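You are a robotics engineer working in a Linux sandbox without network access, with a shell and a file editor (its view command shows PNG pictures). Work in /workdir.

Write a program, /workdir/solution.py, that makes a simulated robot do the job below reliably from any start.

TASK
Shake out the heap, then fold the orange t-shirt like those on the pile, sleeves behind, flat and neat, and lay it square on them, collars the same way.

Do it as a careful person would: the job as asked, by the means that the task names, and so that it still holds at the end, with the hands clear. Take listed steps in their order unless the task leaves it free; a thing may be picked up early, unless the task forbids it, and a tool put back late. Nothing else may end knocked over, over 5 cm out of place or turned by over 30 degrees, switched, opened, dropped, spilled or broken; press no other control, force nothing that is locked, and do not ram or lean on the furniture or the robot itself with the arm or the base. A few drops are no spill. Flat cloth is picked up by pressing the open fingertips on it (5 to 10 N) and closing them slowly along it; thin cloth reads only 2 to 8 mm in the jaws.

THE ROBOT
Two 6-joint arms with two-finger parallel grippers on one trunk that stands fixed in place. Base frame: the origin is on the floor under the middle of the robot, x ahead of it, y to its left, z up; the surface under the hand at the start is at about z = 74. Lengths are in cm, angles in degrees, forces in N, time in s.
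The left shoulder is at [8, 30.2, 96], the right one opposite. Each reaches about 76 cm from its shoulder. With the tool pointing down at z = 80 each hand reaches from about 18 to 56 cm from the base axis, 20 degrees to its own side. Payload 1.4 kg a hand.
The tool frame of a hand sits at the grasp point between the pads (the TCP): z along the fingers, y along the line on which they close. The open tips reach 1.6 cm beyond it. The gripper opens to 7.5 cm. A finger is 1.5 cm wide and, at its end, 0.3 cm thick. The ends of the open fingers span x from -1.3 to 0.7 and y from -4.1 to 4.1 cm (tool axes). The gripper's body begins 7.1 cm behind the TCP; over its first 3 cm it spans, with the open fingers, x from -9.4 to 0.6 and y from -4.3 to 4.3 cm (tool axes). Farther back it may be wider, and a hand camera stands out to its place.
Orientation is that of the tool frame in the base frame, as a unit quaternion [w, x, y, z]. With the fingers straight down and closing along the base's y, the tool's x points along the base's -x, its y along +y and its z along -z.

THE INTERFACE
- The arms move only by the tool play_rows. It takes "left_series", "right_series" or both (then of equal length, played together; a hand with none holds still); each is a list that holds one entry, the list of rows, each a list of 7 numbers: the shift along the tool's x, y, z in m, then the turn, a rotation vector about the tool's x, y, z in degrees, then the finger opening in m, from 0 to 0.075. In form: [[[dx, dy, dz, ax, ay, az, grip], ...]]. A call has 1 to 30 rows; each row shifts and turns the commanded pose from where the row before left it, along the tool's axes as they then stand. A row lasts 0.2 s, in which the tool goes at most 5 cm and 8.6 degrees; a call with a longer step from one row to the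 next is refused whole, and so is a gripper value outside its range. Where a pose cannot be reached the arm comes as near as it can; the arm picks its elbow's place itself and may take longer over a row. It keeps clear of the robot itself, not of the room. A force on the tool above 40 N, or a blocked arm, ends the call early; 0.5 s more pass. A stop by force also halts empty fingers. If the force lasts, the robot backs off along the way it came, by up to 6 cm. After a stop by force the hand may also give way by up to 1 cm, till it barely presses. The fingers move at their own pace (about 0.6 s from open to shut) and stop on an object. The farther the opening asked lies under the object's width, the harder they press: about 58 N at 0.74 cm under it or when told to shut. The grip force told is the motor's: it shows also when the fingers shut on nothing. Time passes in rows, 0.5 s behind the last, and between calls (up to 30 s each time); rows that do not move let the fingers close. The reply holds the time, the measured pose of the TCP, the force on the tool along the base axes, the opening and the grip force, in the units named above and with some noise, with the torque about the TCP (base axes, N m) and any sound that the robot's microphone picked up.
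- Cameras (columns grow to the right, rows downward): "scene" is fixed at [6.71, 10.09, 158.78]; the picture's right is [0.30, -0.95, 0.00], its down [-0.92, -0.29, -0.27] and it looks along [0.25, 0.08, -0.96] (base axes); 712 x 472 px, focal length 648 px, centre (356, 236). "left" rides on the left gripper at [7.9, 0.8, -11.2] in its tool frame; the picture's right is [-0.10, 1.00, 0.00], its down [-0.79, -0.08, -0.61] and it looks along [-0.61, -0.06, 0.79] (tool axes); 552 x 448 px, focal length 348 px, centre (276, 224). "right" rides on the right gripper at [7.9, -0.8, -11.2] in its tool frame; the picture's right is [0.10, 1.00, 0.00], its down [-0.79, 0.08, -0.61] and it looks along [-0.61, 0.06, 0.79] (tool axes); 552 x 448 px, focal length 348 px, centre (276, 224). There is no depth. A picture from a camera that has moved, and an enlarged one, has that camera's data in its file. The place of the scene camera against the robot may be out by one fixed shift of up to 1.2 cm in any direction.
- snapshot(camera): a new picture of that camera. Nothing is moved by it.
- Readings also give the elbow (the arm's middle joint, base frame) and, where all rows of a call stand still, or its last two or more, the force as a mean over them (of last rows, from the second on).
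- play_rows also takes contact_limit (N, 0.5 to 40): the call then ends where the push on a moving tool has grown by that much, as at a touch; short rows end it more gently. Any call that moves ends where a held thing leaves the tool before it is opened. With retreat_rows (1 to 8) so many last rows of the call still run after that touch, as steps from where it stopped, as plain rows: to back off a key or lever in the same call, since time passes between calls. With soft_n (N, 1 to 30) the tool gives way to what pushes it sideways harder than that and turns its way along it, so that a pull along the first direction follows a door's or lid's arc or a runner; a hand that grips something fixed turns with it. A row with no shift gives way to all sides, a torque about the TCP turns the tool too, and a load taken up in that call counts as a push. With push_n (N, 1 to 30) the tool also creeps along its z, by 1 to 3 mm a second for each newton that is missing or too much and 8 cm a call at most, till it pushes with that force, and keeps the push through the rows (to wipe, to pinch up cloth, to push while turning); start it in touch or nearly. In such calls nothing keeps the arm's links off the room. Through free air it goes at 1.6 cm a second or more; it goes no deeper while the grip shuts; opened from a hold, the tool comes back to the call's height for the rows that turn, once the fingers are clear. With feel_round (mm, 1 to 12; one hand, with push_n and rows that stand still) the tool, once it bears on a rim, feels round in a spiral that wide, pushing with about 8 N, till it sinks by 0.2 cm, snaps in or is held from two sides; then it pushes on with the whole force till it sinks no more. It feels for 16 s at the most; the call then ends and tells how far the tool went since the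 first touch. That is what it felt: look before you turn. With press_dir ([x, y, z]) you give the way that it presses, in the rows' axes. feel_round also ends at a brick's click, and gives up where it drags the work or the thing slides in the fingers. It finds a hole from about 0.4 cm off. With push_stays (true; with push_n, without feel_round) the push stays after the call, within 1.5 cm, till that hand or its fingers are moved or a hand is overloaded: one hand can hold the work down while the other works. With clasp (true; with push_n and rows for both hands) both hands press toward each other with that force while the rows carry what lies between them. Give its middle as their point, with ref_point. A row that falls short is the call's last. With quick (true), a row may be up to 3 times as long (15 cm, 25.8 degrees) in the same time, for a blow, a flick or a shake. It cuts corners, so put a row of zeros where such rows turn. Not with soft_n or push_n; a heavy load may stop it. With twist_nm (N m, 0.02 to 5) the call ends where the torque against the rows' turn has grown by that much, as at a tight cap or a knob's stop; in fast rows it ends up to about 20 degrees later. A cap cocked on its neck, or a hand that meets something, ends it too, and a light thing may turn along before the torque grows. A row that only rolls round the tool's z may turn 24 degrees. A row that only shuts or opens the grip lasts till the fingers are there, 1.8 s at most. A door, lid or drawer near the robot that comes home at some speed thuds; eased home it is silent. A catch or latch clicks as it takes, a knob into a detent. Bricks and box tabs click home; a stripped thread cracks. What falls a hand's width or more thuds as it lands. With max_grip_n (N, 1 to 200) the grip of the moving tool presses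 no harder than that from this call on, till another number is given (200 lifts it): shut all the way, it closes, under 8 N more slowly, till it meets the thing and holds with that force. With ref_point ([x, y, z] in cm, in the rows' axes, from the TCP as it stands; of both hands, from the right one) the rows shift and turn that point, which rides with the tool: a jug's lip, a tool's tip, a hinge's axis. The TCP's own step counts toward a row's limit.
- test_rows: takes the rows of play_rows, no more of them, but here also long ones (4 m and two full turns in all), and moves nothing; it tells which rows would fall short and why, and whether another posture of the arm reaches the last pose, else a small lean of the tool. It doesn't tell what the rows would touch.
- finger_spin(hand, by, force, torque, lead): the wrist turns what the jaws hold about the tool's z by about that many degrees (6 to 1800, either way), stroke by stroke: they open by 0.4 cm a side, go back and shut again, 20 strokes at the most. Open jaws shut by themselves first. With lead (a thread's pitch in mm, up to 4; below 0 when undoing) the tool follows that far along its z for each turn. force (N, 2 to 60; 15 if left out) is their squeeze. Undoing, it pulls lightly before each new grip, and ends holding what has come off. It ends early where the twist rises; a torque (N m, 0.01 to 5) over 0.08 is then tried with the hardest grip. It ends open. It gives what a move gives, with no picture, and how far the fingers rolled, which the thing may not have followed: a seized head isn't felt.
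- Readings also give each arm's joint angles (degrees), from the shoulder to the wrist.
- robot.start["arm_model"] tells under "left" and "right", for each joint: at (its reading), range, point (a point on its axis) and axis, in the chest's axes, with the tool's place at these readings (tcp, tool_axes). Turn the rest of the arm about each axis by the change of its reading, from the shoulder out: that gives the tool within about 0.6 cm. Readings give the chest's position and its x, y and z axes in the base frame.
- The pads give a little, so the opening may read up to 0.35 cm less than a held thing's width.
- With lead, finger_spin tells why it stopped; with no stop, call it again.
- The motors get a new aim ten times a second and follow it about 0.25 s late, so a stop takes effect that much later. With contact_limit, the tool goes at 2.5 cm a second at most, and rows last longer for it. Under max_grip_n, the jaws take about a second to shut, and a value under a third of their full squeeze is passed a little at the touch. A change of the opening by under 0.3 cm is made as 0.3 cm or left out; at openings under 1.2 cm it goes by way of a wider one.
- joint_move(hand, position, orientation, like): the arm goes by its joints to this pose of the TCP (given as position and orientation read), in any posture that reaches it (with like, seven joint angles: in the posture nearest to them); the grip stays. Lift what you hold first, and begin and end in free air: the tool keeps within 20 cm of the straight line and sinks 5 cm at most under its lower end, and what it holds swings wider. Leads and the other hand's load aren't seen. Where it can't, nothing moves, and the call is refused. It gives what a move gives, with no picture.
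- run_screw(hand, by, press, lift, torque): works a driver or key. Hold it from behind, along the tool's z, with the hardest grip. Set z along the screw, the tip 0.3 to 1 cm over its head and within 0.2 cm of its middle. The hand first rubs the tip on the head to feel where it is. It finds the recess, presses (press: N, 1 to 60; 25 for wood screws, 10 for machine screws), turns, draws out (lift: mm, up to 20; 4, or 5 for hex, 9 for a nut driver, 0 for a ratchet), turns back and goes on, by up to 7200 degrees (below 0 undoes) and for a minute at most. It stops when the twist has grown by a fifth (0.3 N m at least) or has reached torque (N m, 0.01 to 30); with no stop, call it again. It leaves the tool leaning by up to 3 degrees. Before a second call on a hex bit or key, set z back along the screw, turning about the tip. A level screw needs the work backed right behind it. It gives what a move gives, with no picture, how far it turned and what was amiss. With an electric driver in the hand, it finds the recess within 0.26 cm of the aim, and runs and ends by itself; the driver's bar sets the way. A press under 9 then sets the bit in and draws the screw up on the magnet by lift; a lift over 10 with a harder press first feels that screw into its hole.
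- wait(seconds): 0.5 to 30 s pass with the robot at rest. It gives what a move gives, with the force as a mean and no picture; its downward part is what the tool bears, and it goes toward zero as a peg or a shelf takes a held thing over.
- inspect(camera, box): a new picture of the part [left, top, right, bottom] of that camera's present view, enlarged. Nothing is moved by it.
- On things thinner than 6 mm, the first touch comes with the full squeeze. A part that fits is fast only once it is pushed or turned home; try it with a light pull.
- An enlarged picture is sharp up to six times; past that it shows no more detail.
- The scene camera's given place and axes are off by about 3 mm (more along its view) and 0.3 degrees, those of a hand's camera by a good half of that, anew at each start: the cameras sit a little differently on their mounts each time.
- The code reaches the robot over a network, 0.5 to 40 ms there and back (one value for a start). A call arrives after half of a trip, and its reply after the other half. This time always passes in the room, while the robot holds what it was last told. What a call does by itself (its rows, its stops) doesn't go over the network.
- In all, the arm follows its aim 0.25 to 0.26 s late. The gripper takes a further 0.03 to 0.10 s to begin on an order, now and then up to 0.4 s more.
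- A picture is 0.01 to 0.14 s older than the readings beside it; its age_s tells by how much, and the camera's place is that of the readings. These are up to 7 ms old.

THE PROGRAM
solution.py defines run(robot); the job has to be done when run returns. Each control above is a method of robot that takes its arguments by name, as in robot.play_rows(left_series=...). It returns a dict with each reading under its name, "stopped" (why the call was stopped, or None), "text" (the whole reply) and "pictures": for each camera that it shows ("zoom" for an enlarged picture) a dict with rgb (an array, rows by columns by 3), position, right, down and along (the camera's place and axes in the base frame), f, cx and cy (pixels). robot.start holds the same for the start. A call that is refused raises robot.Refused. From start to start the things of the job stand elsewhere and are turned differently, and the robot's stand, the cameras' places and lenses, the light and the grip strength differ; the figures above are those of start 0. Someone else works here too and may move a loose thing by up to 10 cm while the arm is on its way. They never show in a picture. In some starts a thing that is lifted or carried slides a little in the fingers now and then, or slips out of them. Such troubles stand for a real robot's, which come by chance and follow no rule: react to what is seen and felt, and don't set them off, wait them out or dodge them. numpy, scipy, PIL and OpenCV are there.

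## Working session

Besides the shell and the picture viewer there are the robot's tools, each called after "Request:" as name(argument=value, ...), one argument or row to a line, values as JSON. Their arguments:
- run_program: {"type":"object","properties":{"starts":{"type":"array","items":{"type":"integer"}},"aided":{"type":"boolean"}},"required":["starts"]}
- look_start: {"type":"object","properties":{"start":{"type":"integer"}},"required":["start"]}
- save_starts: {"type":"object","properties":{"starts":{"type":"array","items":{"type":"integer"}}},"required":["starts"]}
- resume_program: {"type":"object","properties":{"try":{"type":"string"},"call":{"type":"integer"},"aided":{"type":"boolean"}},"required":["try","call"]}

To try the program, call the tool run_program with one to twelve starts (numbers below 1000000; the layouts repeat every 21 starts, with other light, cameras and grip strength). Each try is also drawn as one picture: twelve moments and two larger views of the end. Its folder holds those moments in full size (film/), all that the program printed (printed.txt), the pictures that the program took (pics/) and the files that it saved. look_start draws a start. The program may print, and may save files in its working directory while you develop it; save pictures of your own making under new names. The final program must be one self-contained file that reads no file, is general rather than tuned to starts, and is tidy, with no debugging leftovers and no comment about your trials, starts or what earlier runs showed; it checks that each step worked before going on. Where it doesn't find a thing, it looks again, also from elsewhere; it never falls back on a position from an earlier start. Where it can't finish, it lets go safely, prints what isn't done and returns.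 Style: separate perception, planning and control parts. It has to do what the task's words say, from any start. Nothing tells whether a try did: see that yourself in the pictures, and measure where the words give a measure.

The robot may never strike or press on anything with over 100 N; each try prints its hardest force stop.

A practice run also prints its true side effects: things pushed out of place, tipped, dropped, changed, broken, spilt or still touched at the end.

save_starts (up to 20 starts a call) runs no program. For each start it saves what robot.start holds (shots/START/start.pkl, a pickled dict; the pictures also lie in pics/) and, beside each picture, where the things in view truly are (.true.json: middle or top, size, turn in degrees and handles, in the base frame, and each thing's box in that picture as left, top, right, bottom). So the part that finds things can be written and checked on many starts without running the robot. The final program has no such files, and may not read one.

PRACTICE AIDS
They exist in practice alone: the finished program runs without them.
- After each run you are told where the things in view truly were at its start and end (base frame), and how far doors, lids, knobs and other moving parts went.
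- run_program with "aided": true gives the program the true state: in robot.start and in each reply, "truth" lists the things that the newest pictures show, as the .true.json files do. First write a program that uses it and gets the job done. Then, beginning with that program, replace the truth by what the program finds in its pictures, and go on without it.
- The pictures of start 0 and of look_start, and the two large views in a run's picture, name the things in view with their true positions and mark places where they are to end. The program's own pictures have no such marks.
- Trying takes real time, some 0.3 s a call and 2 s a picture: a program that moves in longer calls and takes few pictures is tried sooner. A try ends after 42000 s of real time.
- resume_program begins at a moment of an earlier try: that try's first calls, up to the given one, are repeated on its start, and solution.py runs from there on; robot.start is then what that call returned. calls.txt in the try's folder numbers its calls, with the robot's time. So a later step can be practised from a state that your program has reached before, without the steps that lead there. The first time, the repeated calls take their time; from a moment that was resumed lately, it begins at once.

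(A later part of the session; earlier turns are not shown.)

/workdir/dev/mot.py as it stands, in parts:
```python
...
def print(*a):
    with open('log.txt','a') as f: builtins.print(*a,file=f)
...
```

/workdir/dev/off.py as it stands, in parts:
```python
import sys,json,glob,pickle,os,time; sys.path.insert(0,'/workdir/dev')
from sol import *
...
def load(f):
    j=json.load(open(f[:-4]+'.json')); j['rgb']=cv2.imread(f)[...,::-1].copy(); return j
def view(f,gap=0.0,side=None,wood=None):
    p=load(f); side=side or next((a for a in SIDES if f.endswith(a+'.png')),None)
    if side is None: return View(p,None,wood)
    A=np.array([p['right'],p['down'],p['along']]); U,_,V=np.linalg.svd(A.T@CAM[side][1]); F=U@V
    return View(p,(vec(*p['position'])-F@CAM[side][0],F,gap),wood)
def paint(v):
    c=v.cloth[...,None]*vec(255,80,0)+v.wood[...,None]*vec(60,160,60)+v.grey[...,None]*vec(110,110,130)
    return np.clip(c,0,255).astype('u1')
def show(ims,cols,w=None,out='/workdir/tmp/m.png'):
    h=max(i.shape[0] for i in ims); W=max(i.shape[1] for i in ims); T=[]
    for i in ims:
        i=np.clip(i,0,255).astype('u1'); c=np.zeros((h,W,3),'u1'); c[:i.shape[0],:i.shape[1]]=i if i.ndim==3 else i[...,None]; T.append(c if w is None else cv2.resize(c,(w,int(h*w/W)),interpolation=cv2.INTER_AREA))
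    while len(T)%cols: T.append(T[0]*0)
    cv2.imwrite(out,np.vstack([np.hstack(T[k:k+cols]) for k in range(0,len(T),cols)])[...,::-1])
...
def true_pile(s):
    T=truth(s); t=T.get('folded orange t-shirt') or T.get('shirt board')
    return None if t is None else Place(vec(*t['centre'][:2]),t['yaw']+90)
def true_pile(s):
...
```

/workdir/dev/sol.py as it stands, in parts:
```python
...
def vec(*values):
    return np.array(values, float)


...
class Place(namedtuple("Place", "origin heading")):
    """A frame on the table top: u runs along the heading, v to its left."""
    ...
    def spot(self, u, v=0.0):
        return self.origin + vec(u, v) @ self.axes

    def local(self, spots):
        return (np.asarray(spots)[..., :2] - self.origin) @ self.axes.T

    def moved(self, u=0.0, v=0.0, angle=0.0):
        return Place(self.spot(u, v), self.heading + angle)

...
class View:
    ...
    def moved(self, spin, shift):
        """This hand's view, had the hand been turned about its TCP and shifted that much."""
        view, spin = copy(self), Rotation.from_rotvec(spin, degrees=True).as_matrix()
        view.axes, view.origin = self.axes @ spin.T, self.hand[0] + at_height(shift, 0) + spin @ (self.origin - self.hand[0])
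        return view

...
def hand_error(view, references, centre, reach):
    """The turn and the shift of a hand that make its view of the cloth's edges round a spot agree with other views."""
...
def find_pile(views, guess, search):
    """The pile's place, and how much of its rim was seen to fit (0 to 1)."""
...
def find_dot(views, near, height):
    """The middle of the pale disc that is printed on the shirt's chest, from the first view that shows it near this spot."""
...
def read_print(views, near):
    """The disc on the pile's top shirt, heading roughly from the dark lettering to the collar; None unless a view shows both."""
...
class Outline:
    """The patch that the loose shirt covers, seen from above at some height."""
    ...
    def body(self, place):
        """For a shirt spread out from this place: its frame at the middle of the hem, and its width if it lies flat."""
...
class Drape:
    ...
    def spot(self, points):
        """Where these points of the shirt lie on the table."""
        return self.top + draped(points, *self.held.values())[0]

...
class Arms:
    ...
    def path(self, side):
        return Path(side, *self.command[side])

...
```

View /workdir/tmp/m.png

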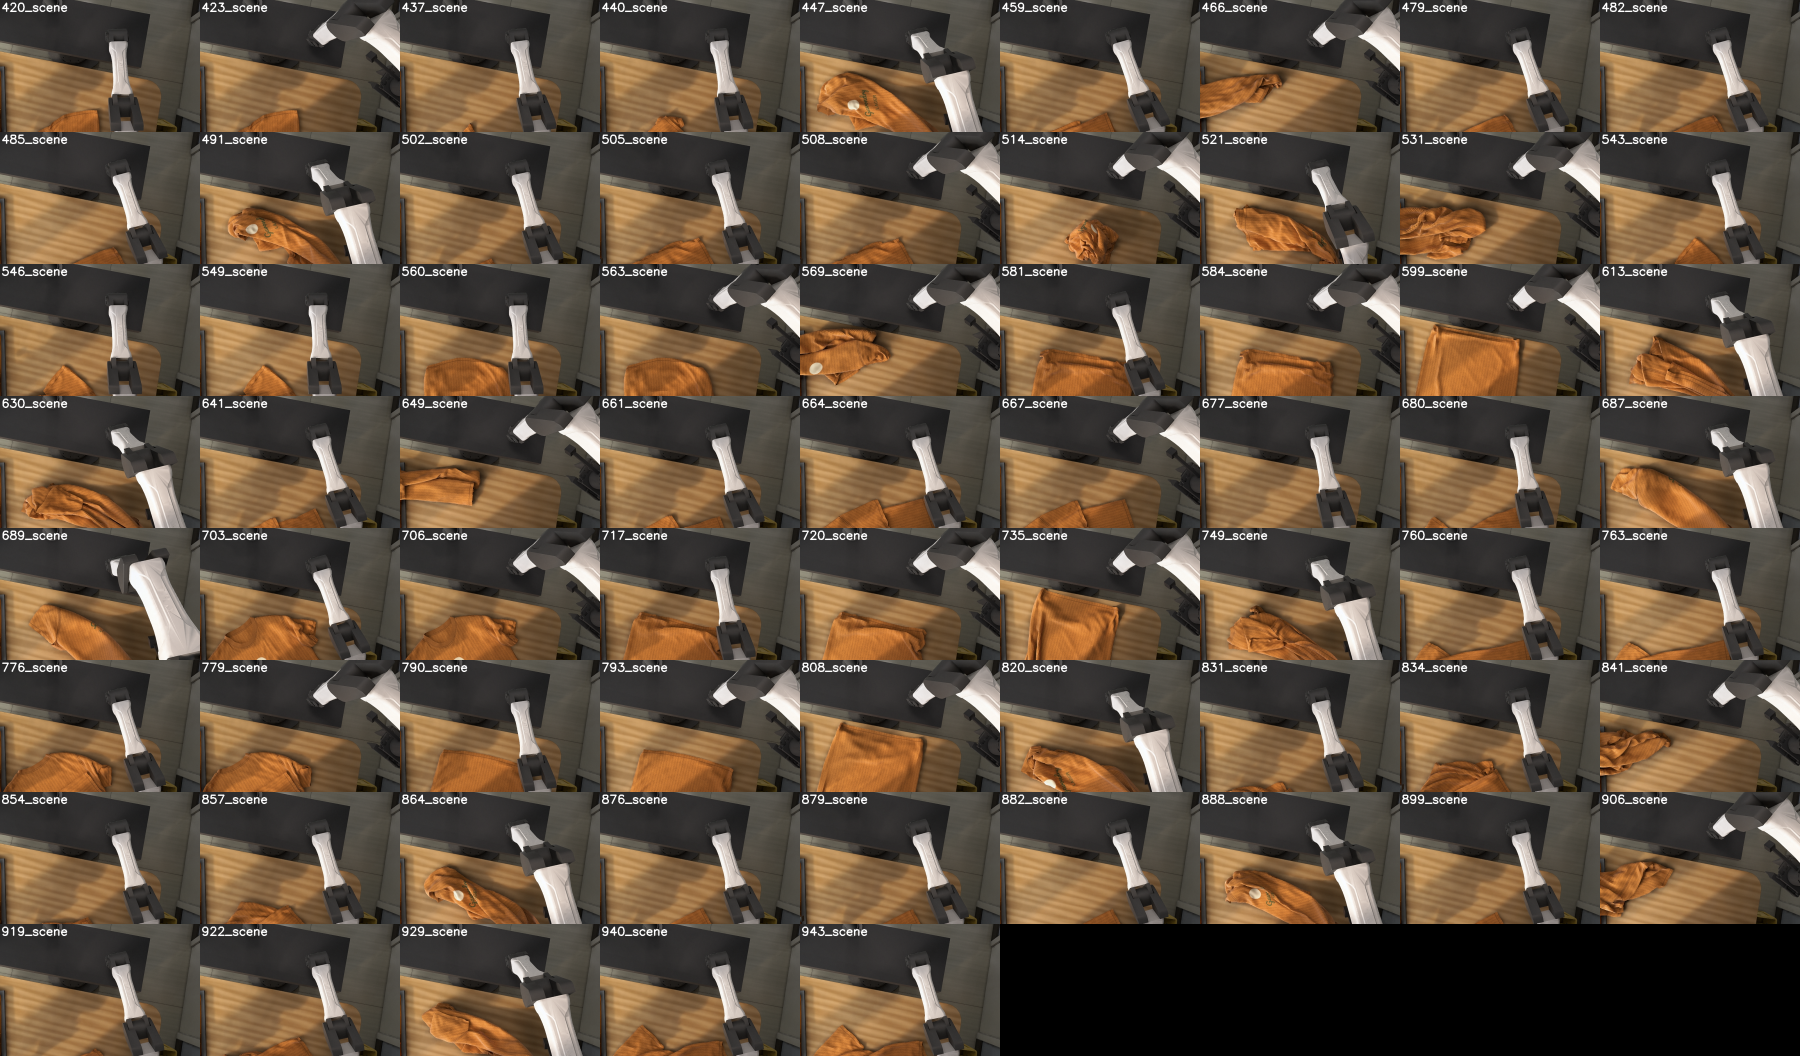

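```bash
cd /workdir; cat > tmp/q192.py <<'E'
import sys; sys.path.insert(0,'/workdir/dev')
from off import *
num=lambda f:int(os.path.basename(f).split('_')[0])
F=sorted(glob.glob('/workdir/runs/067_start192/pics/*.png'),key=num); ims=[]
for a in (381,599,735,808):
    G=[f for f in F if num(f)>=a][:5]
    for f in G:
        im=load(f)['rgb']; cv2.putText(im,os.path.basename(f)[:-4],(5,40),0,1.4,(255,255,255),4); ims.append(im)
show(ims,5,380)
E
python3 tmp/q192.py
```

```text
(no output)
```

View /workdir/tmp/m.png

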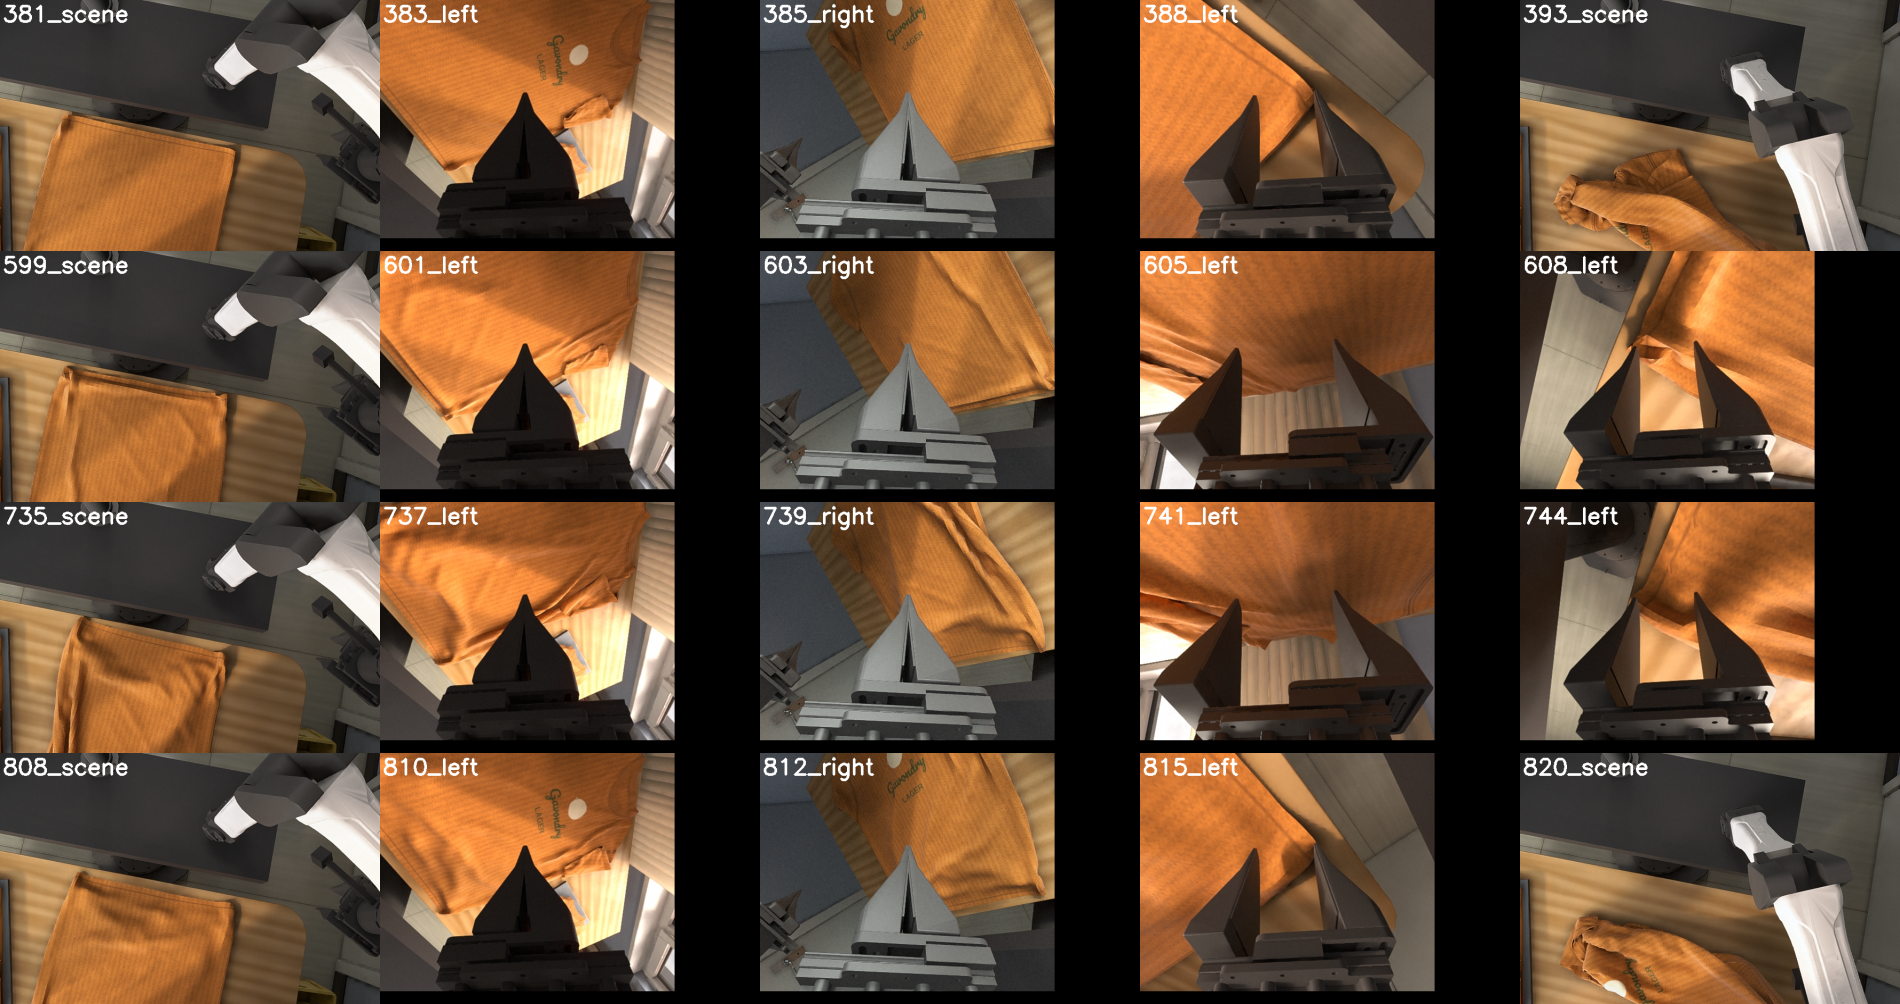

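```bash
cd /workdir; grep -n "def note" -A8 dev/sol.py | head -20; cat > tmp/r192.py <<'E'
import sys; sys.path.insert(0,'/workdir/dev')
from off import *
import sol
sol.note=lambda *a: print('   ',*a)
D='/workdir/runs/067_start192/pics/'
ws=view(D+'002_scene.png').wood_colour; wr=view(D+'005_right.png').wood_colour; wl=view(D+'000_left.png',7.5).wood_colour
pile=true_pile(192); print(pile)
ims=[]
for a in (381,808):
    place=Place(vec(22.5,16),0.)
    views=[view(D+'%d_scene.png'%a,wood=ws)]
    for f,w in (('%d_left'%(a+2),wl),('%d_right'%(a+4),wr)):
        v=view(D+f+'.png',wood=w); e=hand_error(v,views,place.moved(26).origin,34); print(f,e,'raw dot',find_dot([v],place.spot(44),74.4),'own wood',100*view(D+f+'.png').wood_colour); views.append(v.moved(*e))
    o=Outline(views,pile); body,width=o.body(place); print(body,width,[None if (d:=find_dot([v],body.spot(44),74.4)) is None else body.local(d) for v in views])
    ims+=[paint(v) for v in views]; m=(127+127*o.votes)[::-1,::-1][:, :472]; ims.append(np.dstack([m]*3))
show(ims,4,470)
E
python3 tmp/r192.py
```

```text
1838:def note(*a): pass
Place(origin=array([ 49.6, -30.2]), heading=17.0)
    dot 1.0735447 [73.  12.5 74.4]
383_left (array([-0.3,  0.7,  0.8]), array([-0.3, -0.3])) raw dot [72.9 12.7] own wood [51.2 67.2]
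    dot 1.0217927 [65.   8.  74.4]
385_right (array([ 2.5, -1.4,  0. ]), array([0.3, 1.2])) raw dot None own wood [23.2 37.7]
    body Place(origin=array([22.5, 16.2]), heading=np.float64(-4.734045889596654)) 44.576606323482665 44.57866959120496 [-0.  -0.  -0.  -0.3 -0.5 -0.7 -0.8 -1.  -1.  -1.2 -1.5 -1.7 -2. ] [-22.6 -23.3 -23.1 -23.1 -22.8 -22.8 -22.8 -22.6 -22.3 -22.1] [22.8 23.  23.  23.  23.3 23.5 23.7 22.3 22.  21.7]
    dot 0.0 [49.6 -3.6 74.4]
    dot 1.0706301 [72.1 12.4 74.4]
    dot 1.0304973 [66.6 11.4 74.4]
Place(origin=array([21.7, 16.1]), heading=np.float64(-4.734045889596654)) 44.576606323482665 [None, array([50.8,  0.8]), None]
    dot 1.0408115 [73.  12.  74.4]
810_left (array([ 0.1, -2.2, -0.5]), array([ 0., -0.])) raw dot [73.2 12.1] own wood [52.3 66.2]
    dot 0.951529 [65.   8.  74.4]
812_right (array([ 2.3, -2.5,  0.7]), array([1. , 1.2])) raw dot None own wood [22.6 37.5]
    body Place(origin=array([22.5, 18.4]), heading=np.float64(-6.018226782241212)) 43.956555599640126 43.38198823919307 [ 1.9  1.8  1.5  1.2  0.9  0.5  0.2  0.2 -0.1 -0.7 -1.  -1.6 -2.2] [-21.4 -21.6 -22.1 -22.1 -22.2 -22.4 -22.4 -22.3 -22.  -21.7] [21.2 21.7 21.9 22.2 22.5 22.5 22.  21.9 21.9 21.7]
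    dot 0.0 [50.5 -2.3 74.4]
    dot 1.0297148 [75.  11.2 74.4]
    dot 1.0021327 [68.  11.7 74.4]
Place(origin=array([22.8, 18.4]), heading=np.float64(-6.018226782241212)) 43.956555599640126 [None, array([52.9, -1.4]), None]
```

View /workdir/tmp/m.png

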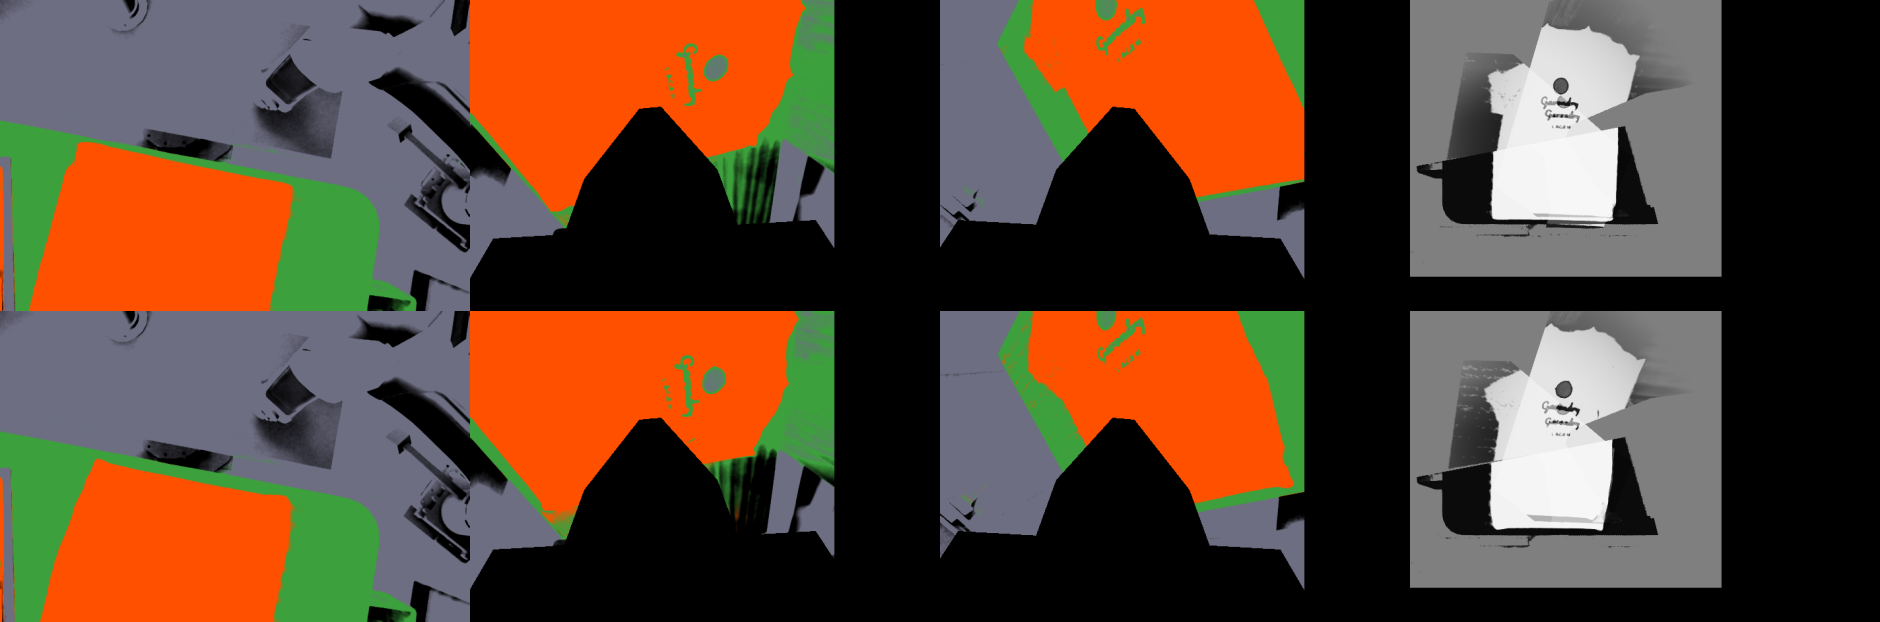

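```bash
cd /workdir; ls runs/067_start192/pics/*.png | xargs -n1 basename | sort -n | head -14 | tr '\n' ' '; cat > tmp/s192.py <<'E'
import sys; sys.path.insert(0,'/workdir/dev')
from off import *
import sol
sol.note=lambda *a: print('   ',*a)
D='/workdir/runs/067_start192/pics/'
num=lambda f:int(os.path.basename(f).split('_')[0])
ws=view(D+'002_scene.png').wood_colour; wr=view(D+'005_right.png').wood_colour; wl=view(D+'000_left.png',7.5).wood_colour
F=[f for f in sorted(glob.glob(D+'*.png'),key=num) if 3<=num(f)<16]
views=[]; ims=[]
for f in F:
    views.append(view(f,wood=ws if 'scene' in f else wr)); ims+=[views[-1].rgb,paint(views[-1])]
    if 'right' in f: print(f[-13:],find_pile(views,None,True))
print(read_print(views,vec(49.6,-30.2)))
show(ims,4,450)
E
python3 tmp/s192.py; sed -n 365,382p runs/067_start192/calls.txt
```

```text
000_left.png 000_right.png 000_scene.png 002_scene.png 003_scene.png 005_right.png 006_zoom.png 009_right.png 010_zoom.png 012_right.png 016_scene.png 018_right.png 025_scene.png 027_left.png 005_right.png (Place(origin=array([ 48.4, -30.4]), heading=np.float64(14.053920502674522)), np.float64(0.31798232419709405))
009_right.png (Place(origin=array([ 47.6, -27.8]), heading=np.float64(11.899001147866409)), np.float64(0.6138455233386595))
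012_right.png (Place(origin=array([ 46.4, -28. ]), heading=np.float64(12.899180374433925)), np.float64(0.664498204327298))
    dot -0.0 [ 33.6 -46.2  78.9]
    dot 0.39198542 [ 42.1 -29.2  78.9]
    dot 1.2008605 [ 45.1 -29.2  78.9]
    ink [ 45.  -29.1] 165 16.88656
    dot 0.92313766 [ 43.1 -28.7  78.9]
    ink [ 43.  -28.6] 20 8.200276
    dot 1.1455421 [ 43.1 -28.7  78.9]
    ink [ 43.1 -28.6] 15 13.677987
    dot 0.82729864 [ 43.6 -31.2  78.9]
Place(origin=array([ 45. , -29.1]), heading=np.int64(165))
365 644.6 s snapshot
366 648.4 s play_rows
367 651.5 s play_rows
368 652.4 s play_rows
369 653.2 s play_rows
370 654.0 s play_rows
371 655.3 s play_rows
372 657.1 s play_rows
373 661.5 s play_rows
374 661.5 s snapshot
375 663.1 s play_rows
376 665.1 s play_rows
377 665.1 s snapshot
378 667.6 s play_rows
379 667.6 s snapshot
380 671.4 s play_rows
381 674.6 s play_rows
382 675.6 s play_rows
```

View /workdir/tmp/m.png

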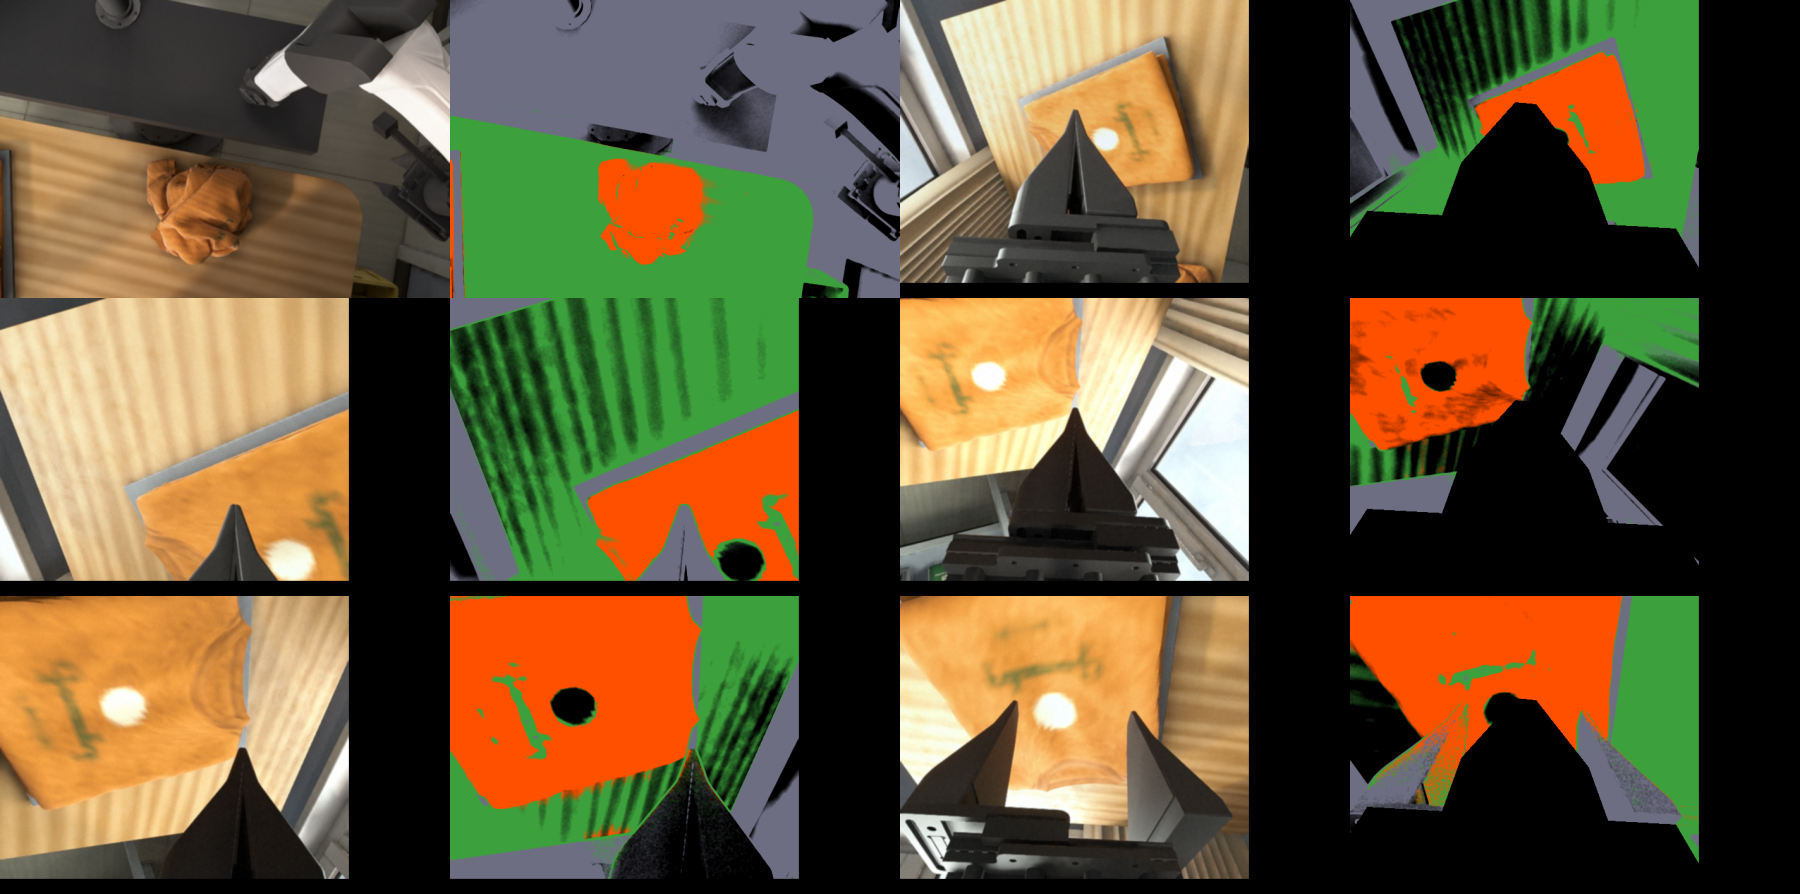

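```bash
cd /workdir; sed -i 's/^pile=true_pile(192); print(pile)/pile=Place(vec(47.6,-27.8),12.)/' tmp/r192.py; python3 tmp/r192.py | grep -v "  dot"; cat runs/067_start192/pics/383_left.json; cat runs/067_start192/pics/000_left.json; grep -n "def viewpoint" -B1 -A28 src/d_planning.py
```

```text
383_left (array([-0.3,  0.7,  0.8]), array([-0.3, -0.3])) raw dot [72.9 12.7] own wood [51.2 67.2]
385_right (array([ 2.5, -1.4,  0. ]), array([0.3, 1.2])) raw dot None own wood [23.2 37.7]
    body Place(origin=array([22.5, 16.2]), heading=np.float64(-4.734045889596654)) 44.576606323482665 44.57866959120496 [-0.  -0.  -0.  -0.3 -0.5 -0.7 -0.8 -1.  -1.  -1.2 -1.5 -1.7 -2. ] [-22.6 -23.3 -23.1 -23.1 -22.8 -22.8 -22.8 -22.6 -22.3 -22.1] [22.8 23.  23.  23.  23.3 23.5 23.7 22.3 22.  21.7]
Place(origin=array([21.7, 16.1]), heading=np.float64(-4.734045889596654)) 44.576606323482665 [None, array([50.8,  0.8]), None]
810_left (array([ 0.1, -2.2, -0.5]), array([ 0., -0.])) raw dot [73.2 12.1] own wood [52.3 66.2]
812_right (array([ 2.3, -2.5,  0.7]), array([1. , 1.2])) raw dot None own wood [22.6 37.5]
    body Place(origin=array([22.5, 18.4]), heading=np.float64(-6.018226782241212)) 43.956555599640126 43.38198823919307 [ 1.9  1.8  1.5  1.2  0.9  0.5  0.2  0.2 -0.1 -0.7 -1.  -1.6 -2.2] [-21.4 -21.6 -22.1 -22.1 -22.2 -22.4 -22.4 -22.3 -22.  -21.7] [21.2 21.7 21.9 22.2 22.5 22.5 22.  21.9 21.9 21.7]
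Place(origin=array([22.8, 18.4]), heading=np.float64(-6.018226782241212)) 43.956555599640126 [None, array([52.9, -1.4]), None]
{"position": [45.71, 35.73, 120.07], "right": [0.8962, -0.2724, 0.35], "down": [-0.4276, -0.7403, 0.5186], "along": [0.1178, -0.6145, -0.78], "f": 348.1, "cx": 276.0, "cy": 224.0, "age_s": 0.018}{"position": [22.95, 47.26, 110.36], "right": [0.0869, 0.9962, 0.0105], "down": [0.7863, -0.0751, 0.6132], "along": [0.6116, -0.0451, -0.7899], "f": 348.1, "cx": 276.0, "cy": 224.0, "age_s": 0.047}152-
153:def viewpoint(side, spots, wanted, other):
154-    """The pose from which the hand's camera sees most of these spots, above all the wanted ones, steeply and without glare."""
155-    weights = 1 / len(spots) + 1.5 * wanted / (wanted.sum() + 2)
156-    radius, swing, height, tilt, twist = (grid.ravel() for grid in np.meshgrid(
157-        np.arange(22, 50, 5), np.arange(-45, 46, 11.25), (97, 103, 109), (-8, 0, 10, 20, 30), np.arange(-100, 101, 25)))
158-    heading = heading_of(side, np.average(spots, 0, weights)) + swing
159-    points = shoulder(side) * vec(1, 1, 0) + np.column_stack([(radius * towards(heading)).T, height])
160-    frames = turn(2, heading) @ turn(1, -tilt) @ tool_frame(twist, 90)
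161-    good = reachable(side, points, frames)
162-    points, frames, twist = points[good], frames[good], twist[good]
163-    mount, axes = HAND_CAMERA[side]
164-    rays = at_height(spots, TABLE + 2) - in_tool(points, frames, mount[None])
165-    right, down, along = np.moveaxis(rays @ frames @ axes.T, -1, 0)
166-    right, down = np.abs(right) / np.maximum(along, 0.1), down / np.maximum(along, 0.1)
167-    free = (right < 0.7) & (down > -0.56) & (down < 0.28) & (right > 0.08 + 0.6 * (down + 0.17))
168-    score = np.average(free * ramp(-unit(rays)[..., 2], 0.5, 0.8) * (1 - 0.6 * glare(rays)), 1, weights) - 0.0005 * np.abs(twist)
169-    best = score.argsort()[::-1][:200]
170-    poses = {side: (points[best], frames[best]), OTHER[side]: other[:2]}
171-    best = best[(clearance(poses[LEFT], poses[RIGHT]) > 5).argmax()]
172-    return points[best], frames[best]
173-
174-
175-def pressed(side, point, frame):
176-    """The pose to command for the fingertips to press on cloth; near the shoulder, friction adds more to the push."""
177-    return braced(side, point, frame, -np.interp(radius_of(side, point), (25, 40), (4.5, 7))[..., None] * UP)
178-
179-
180-def pinch_options(side, pinch, pile):
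181-    """Poses with the open fingertips pressed down round the spot, and what each costs; the best come first."""
```

```bash
cd /workdir; cat > tmp/end67.py <<'E'
import sys; sys.path.insert(0,'/workdir/dev')
from off import *
num=lambda f:int(os.path.basename(f).split('_')[0])
for name,S in (('m1',(188,190,191,193,194)),('m2',(195,196,197,198,199))):
    ims=[]
    for s in S:
        F=sorted(glob.glob(f'/workdir/runs/067_start{s}/pics/*.png'),key=num)
        R=[f for f in F if 'right' in f][-3:]; sc=[f for f in F if 'scene' in f and num(f)<num(R[0])][-1:]
        for f in sc+R:
            im=load(f)['rgb']; im=cv2.resize(im,(552,int(im.shape[0]*552/im.shape[1]))); cv2.putText(im,str(s)+' '+os.path.basename(f)[:-4],(5,30),0,1,(0,0,255),2); ims.append(im)
    show(ims,4,480,out=f'/workdir/tmp/{name}.png')
E
python3 tmp/end67.py
```

```text
(no output)
```

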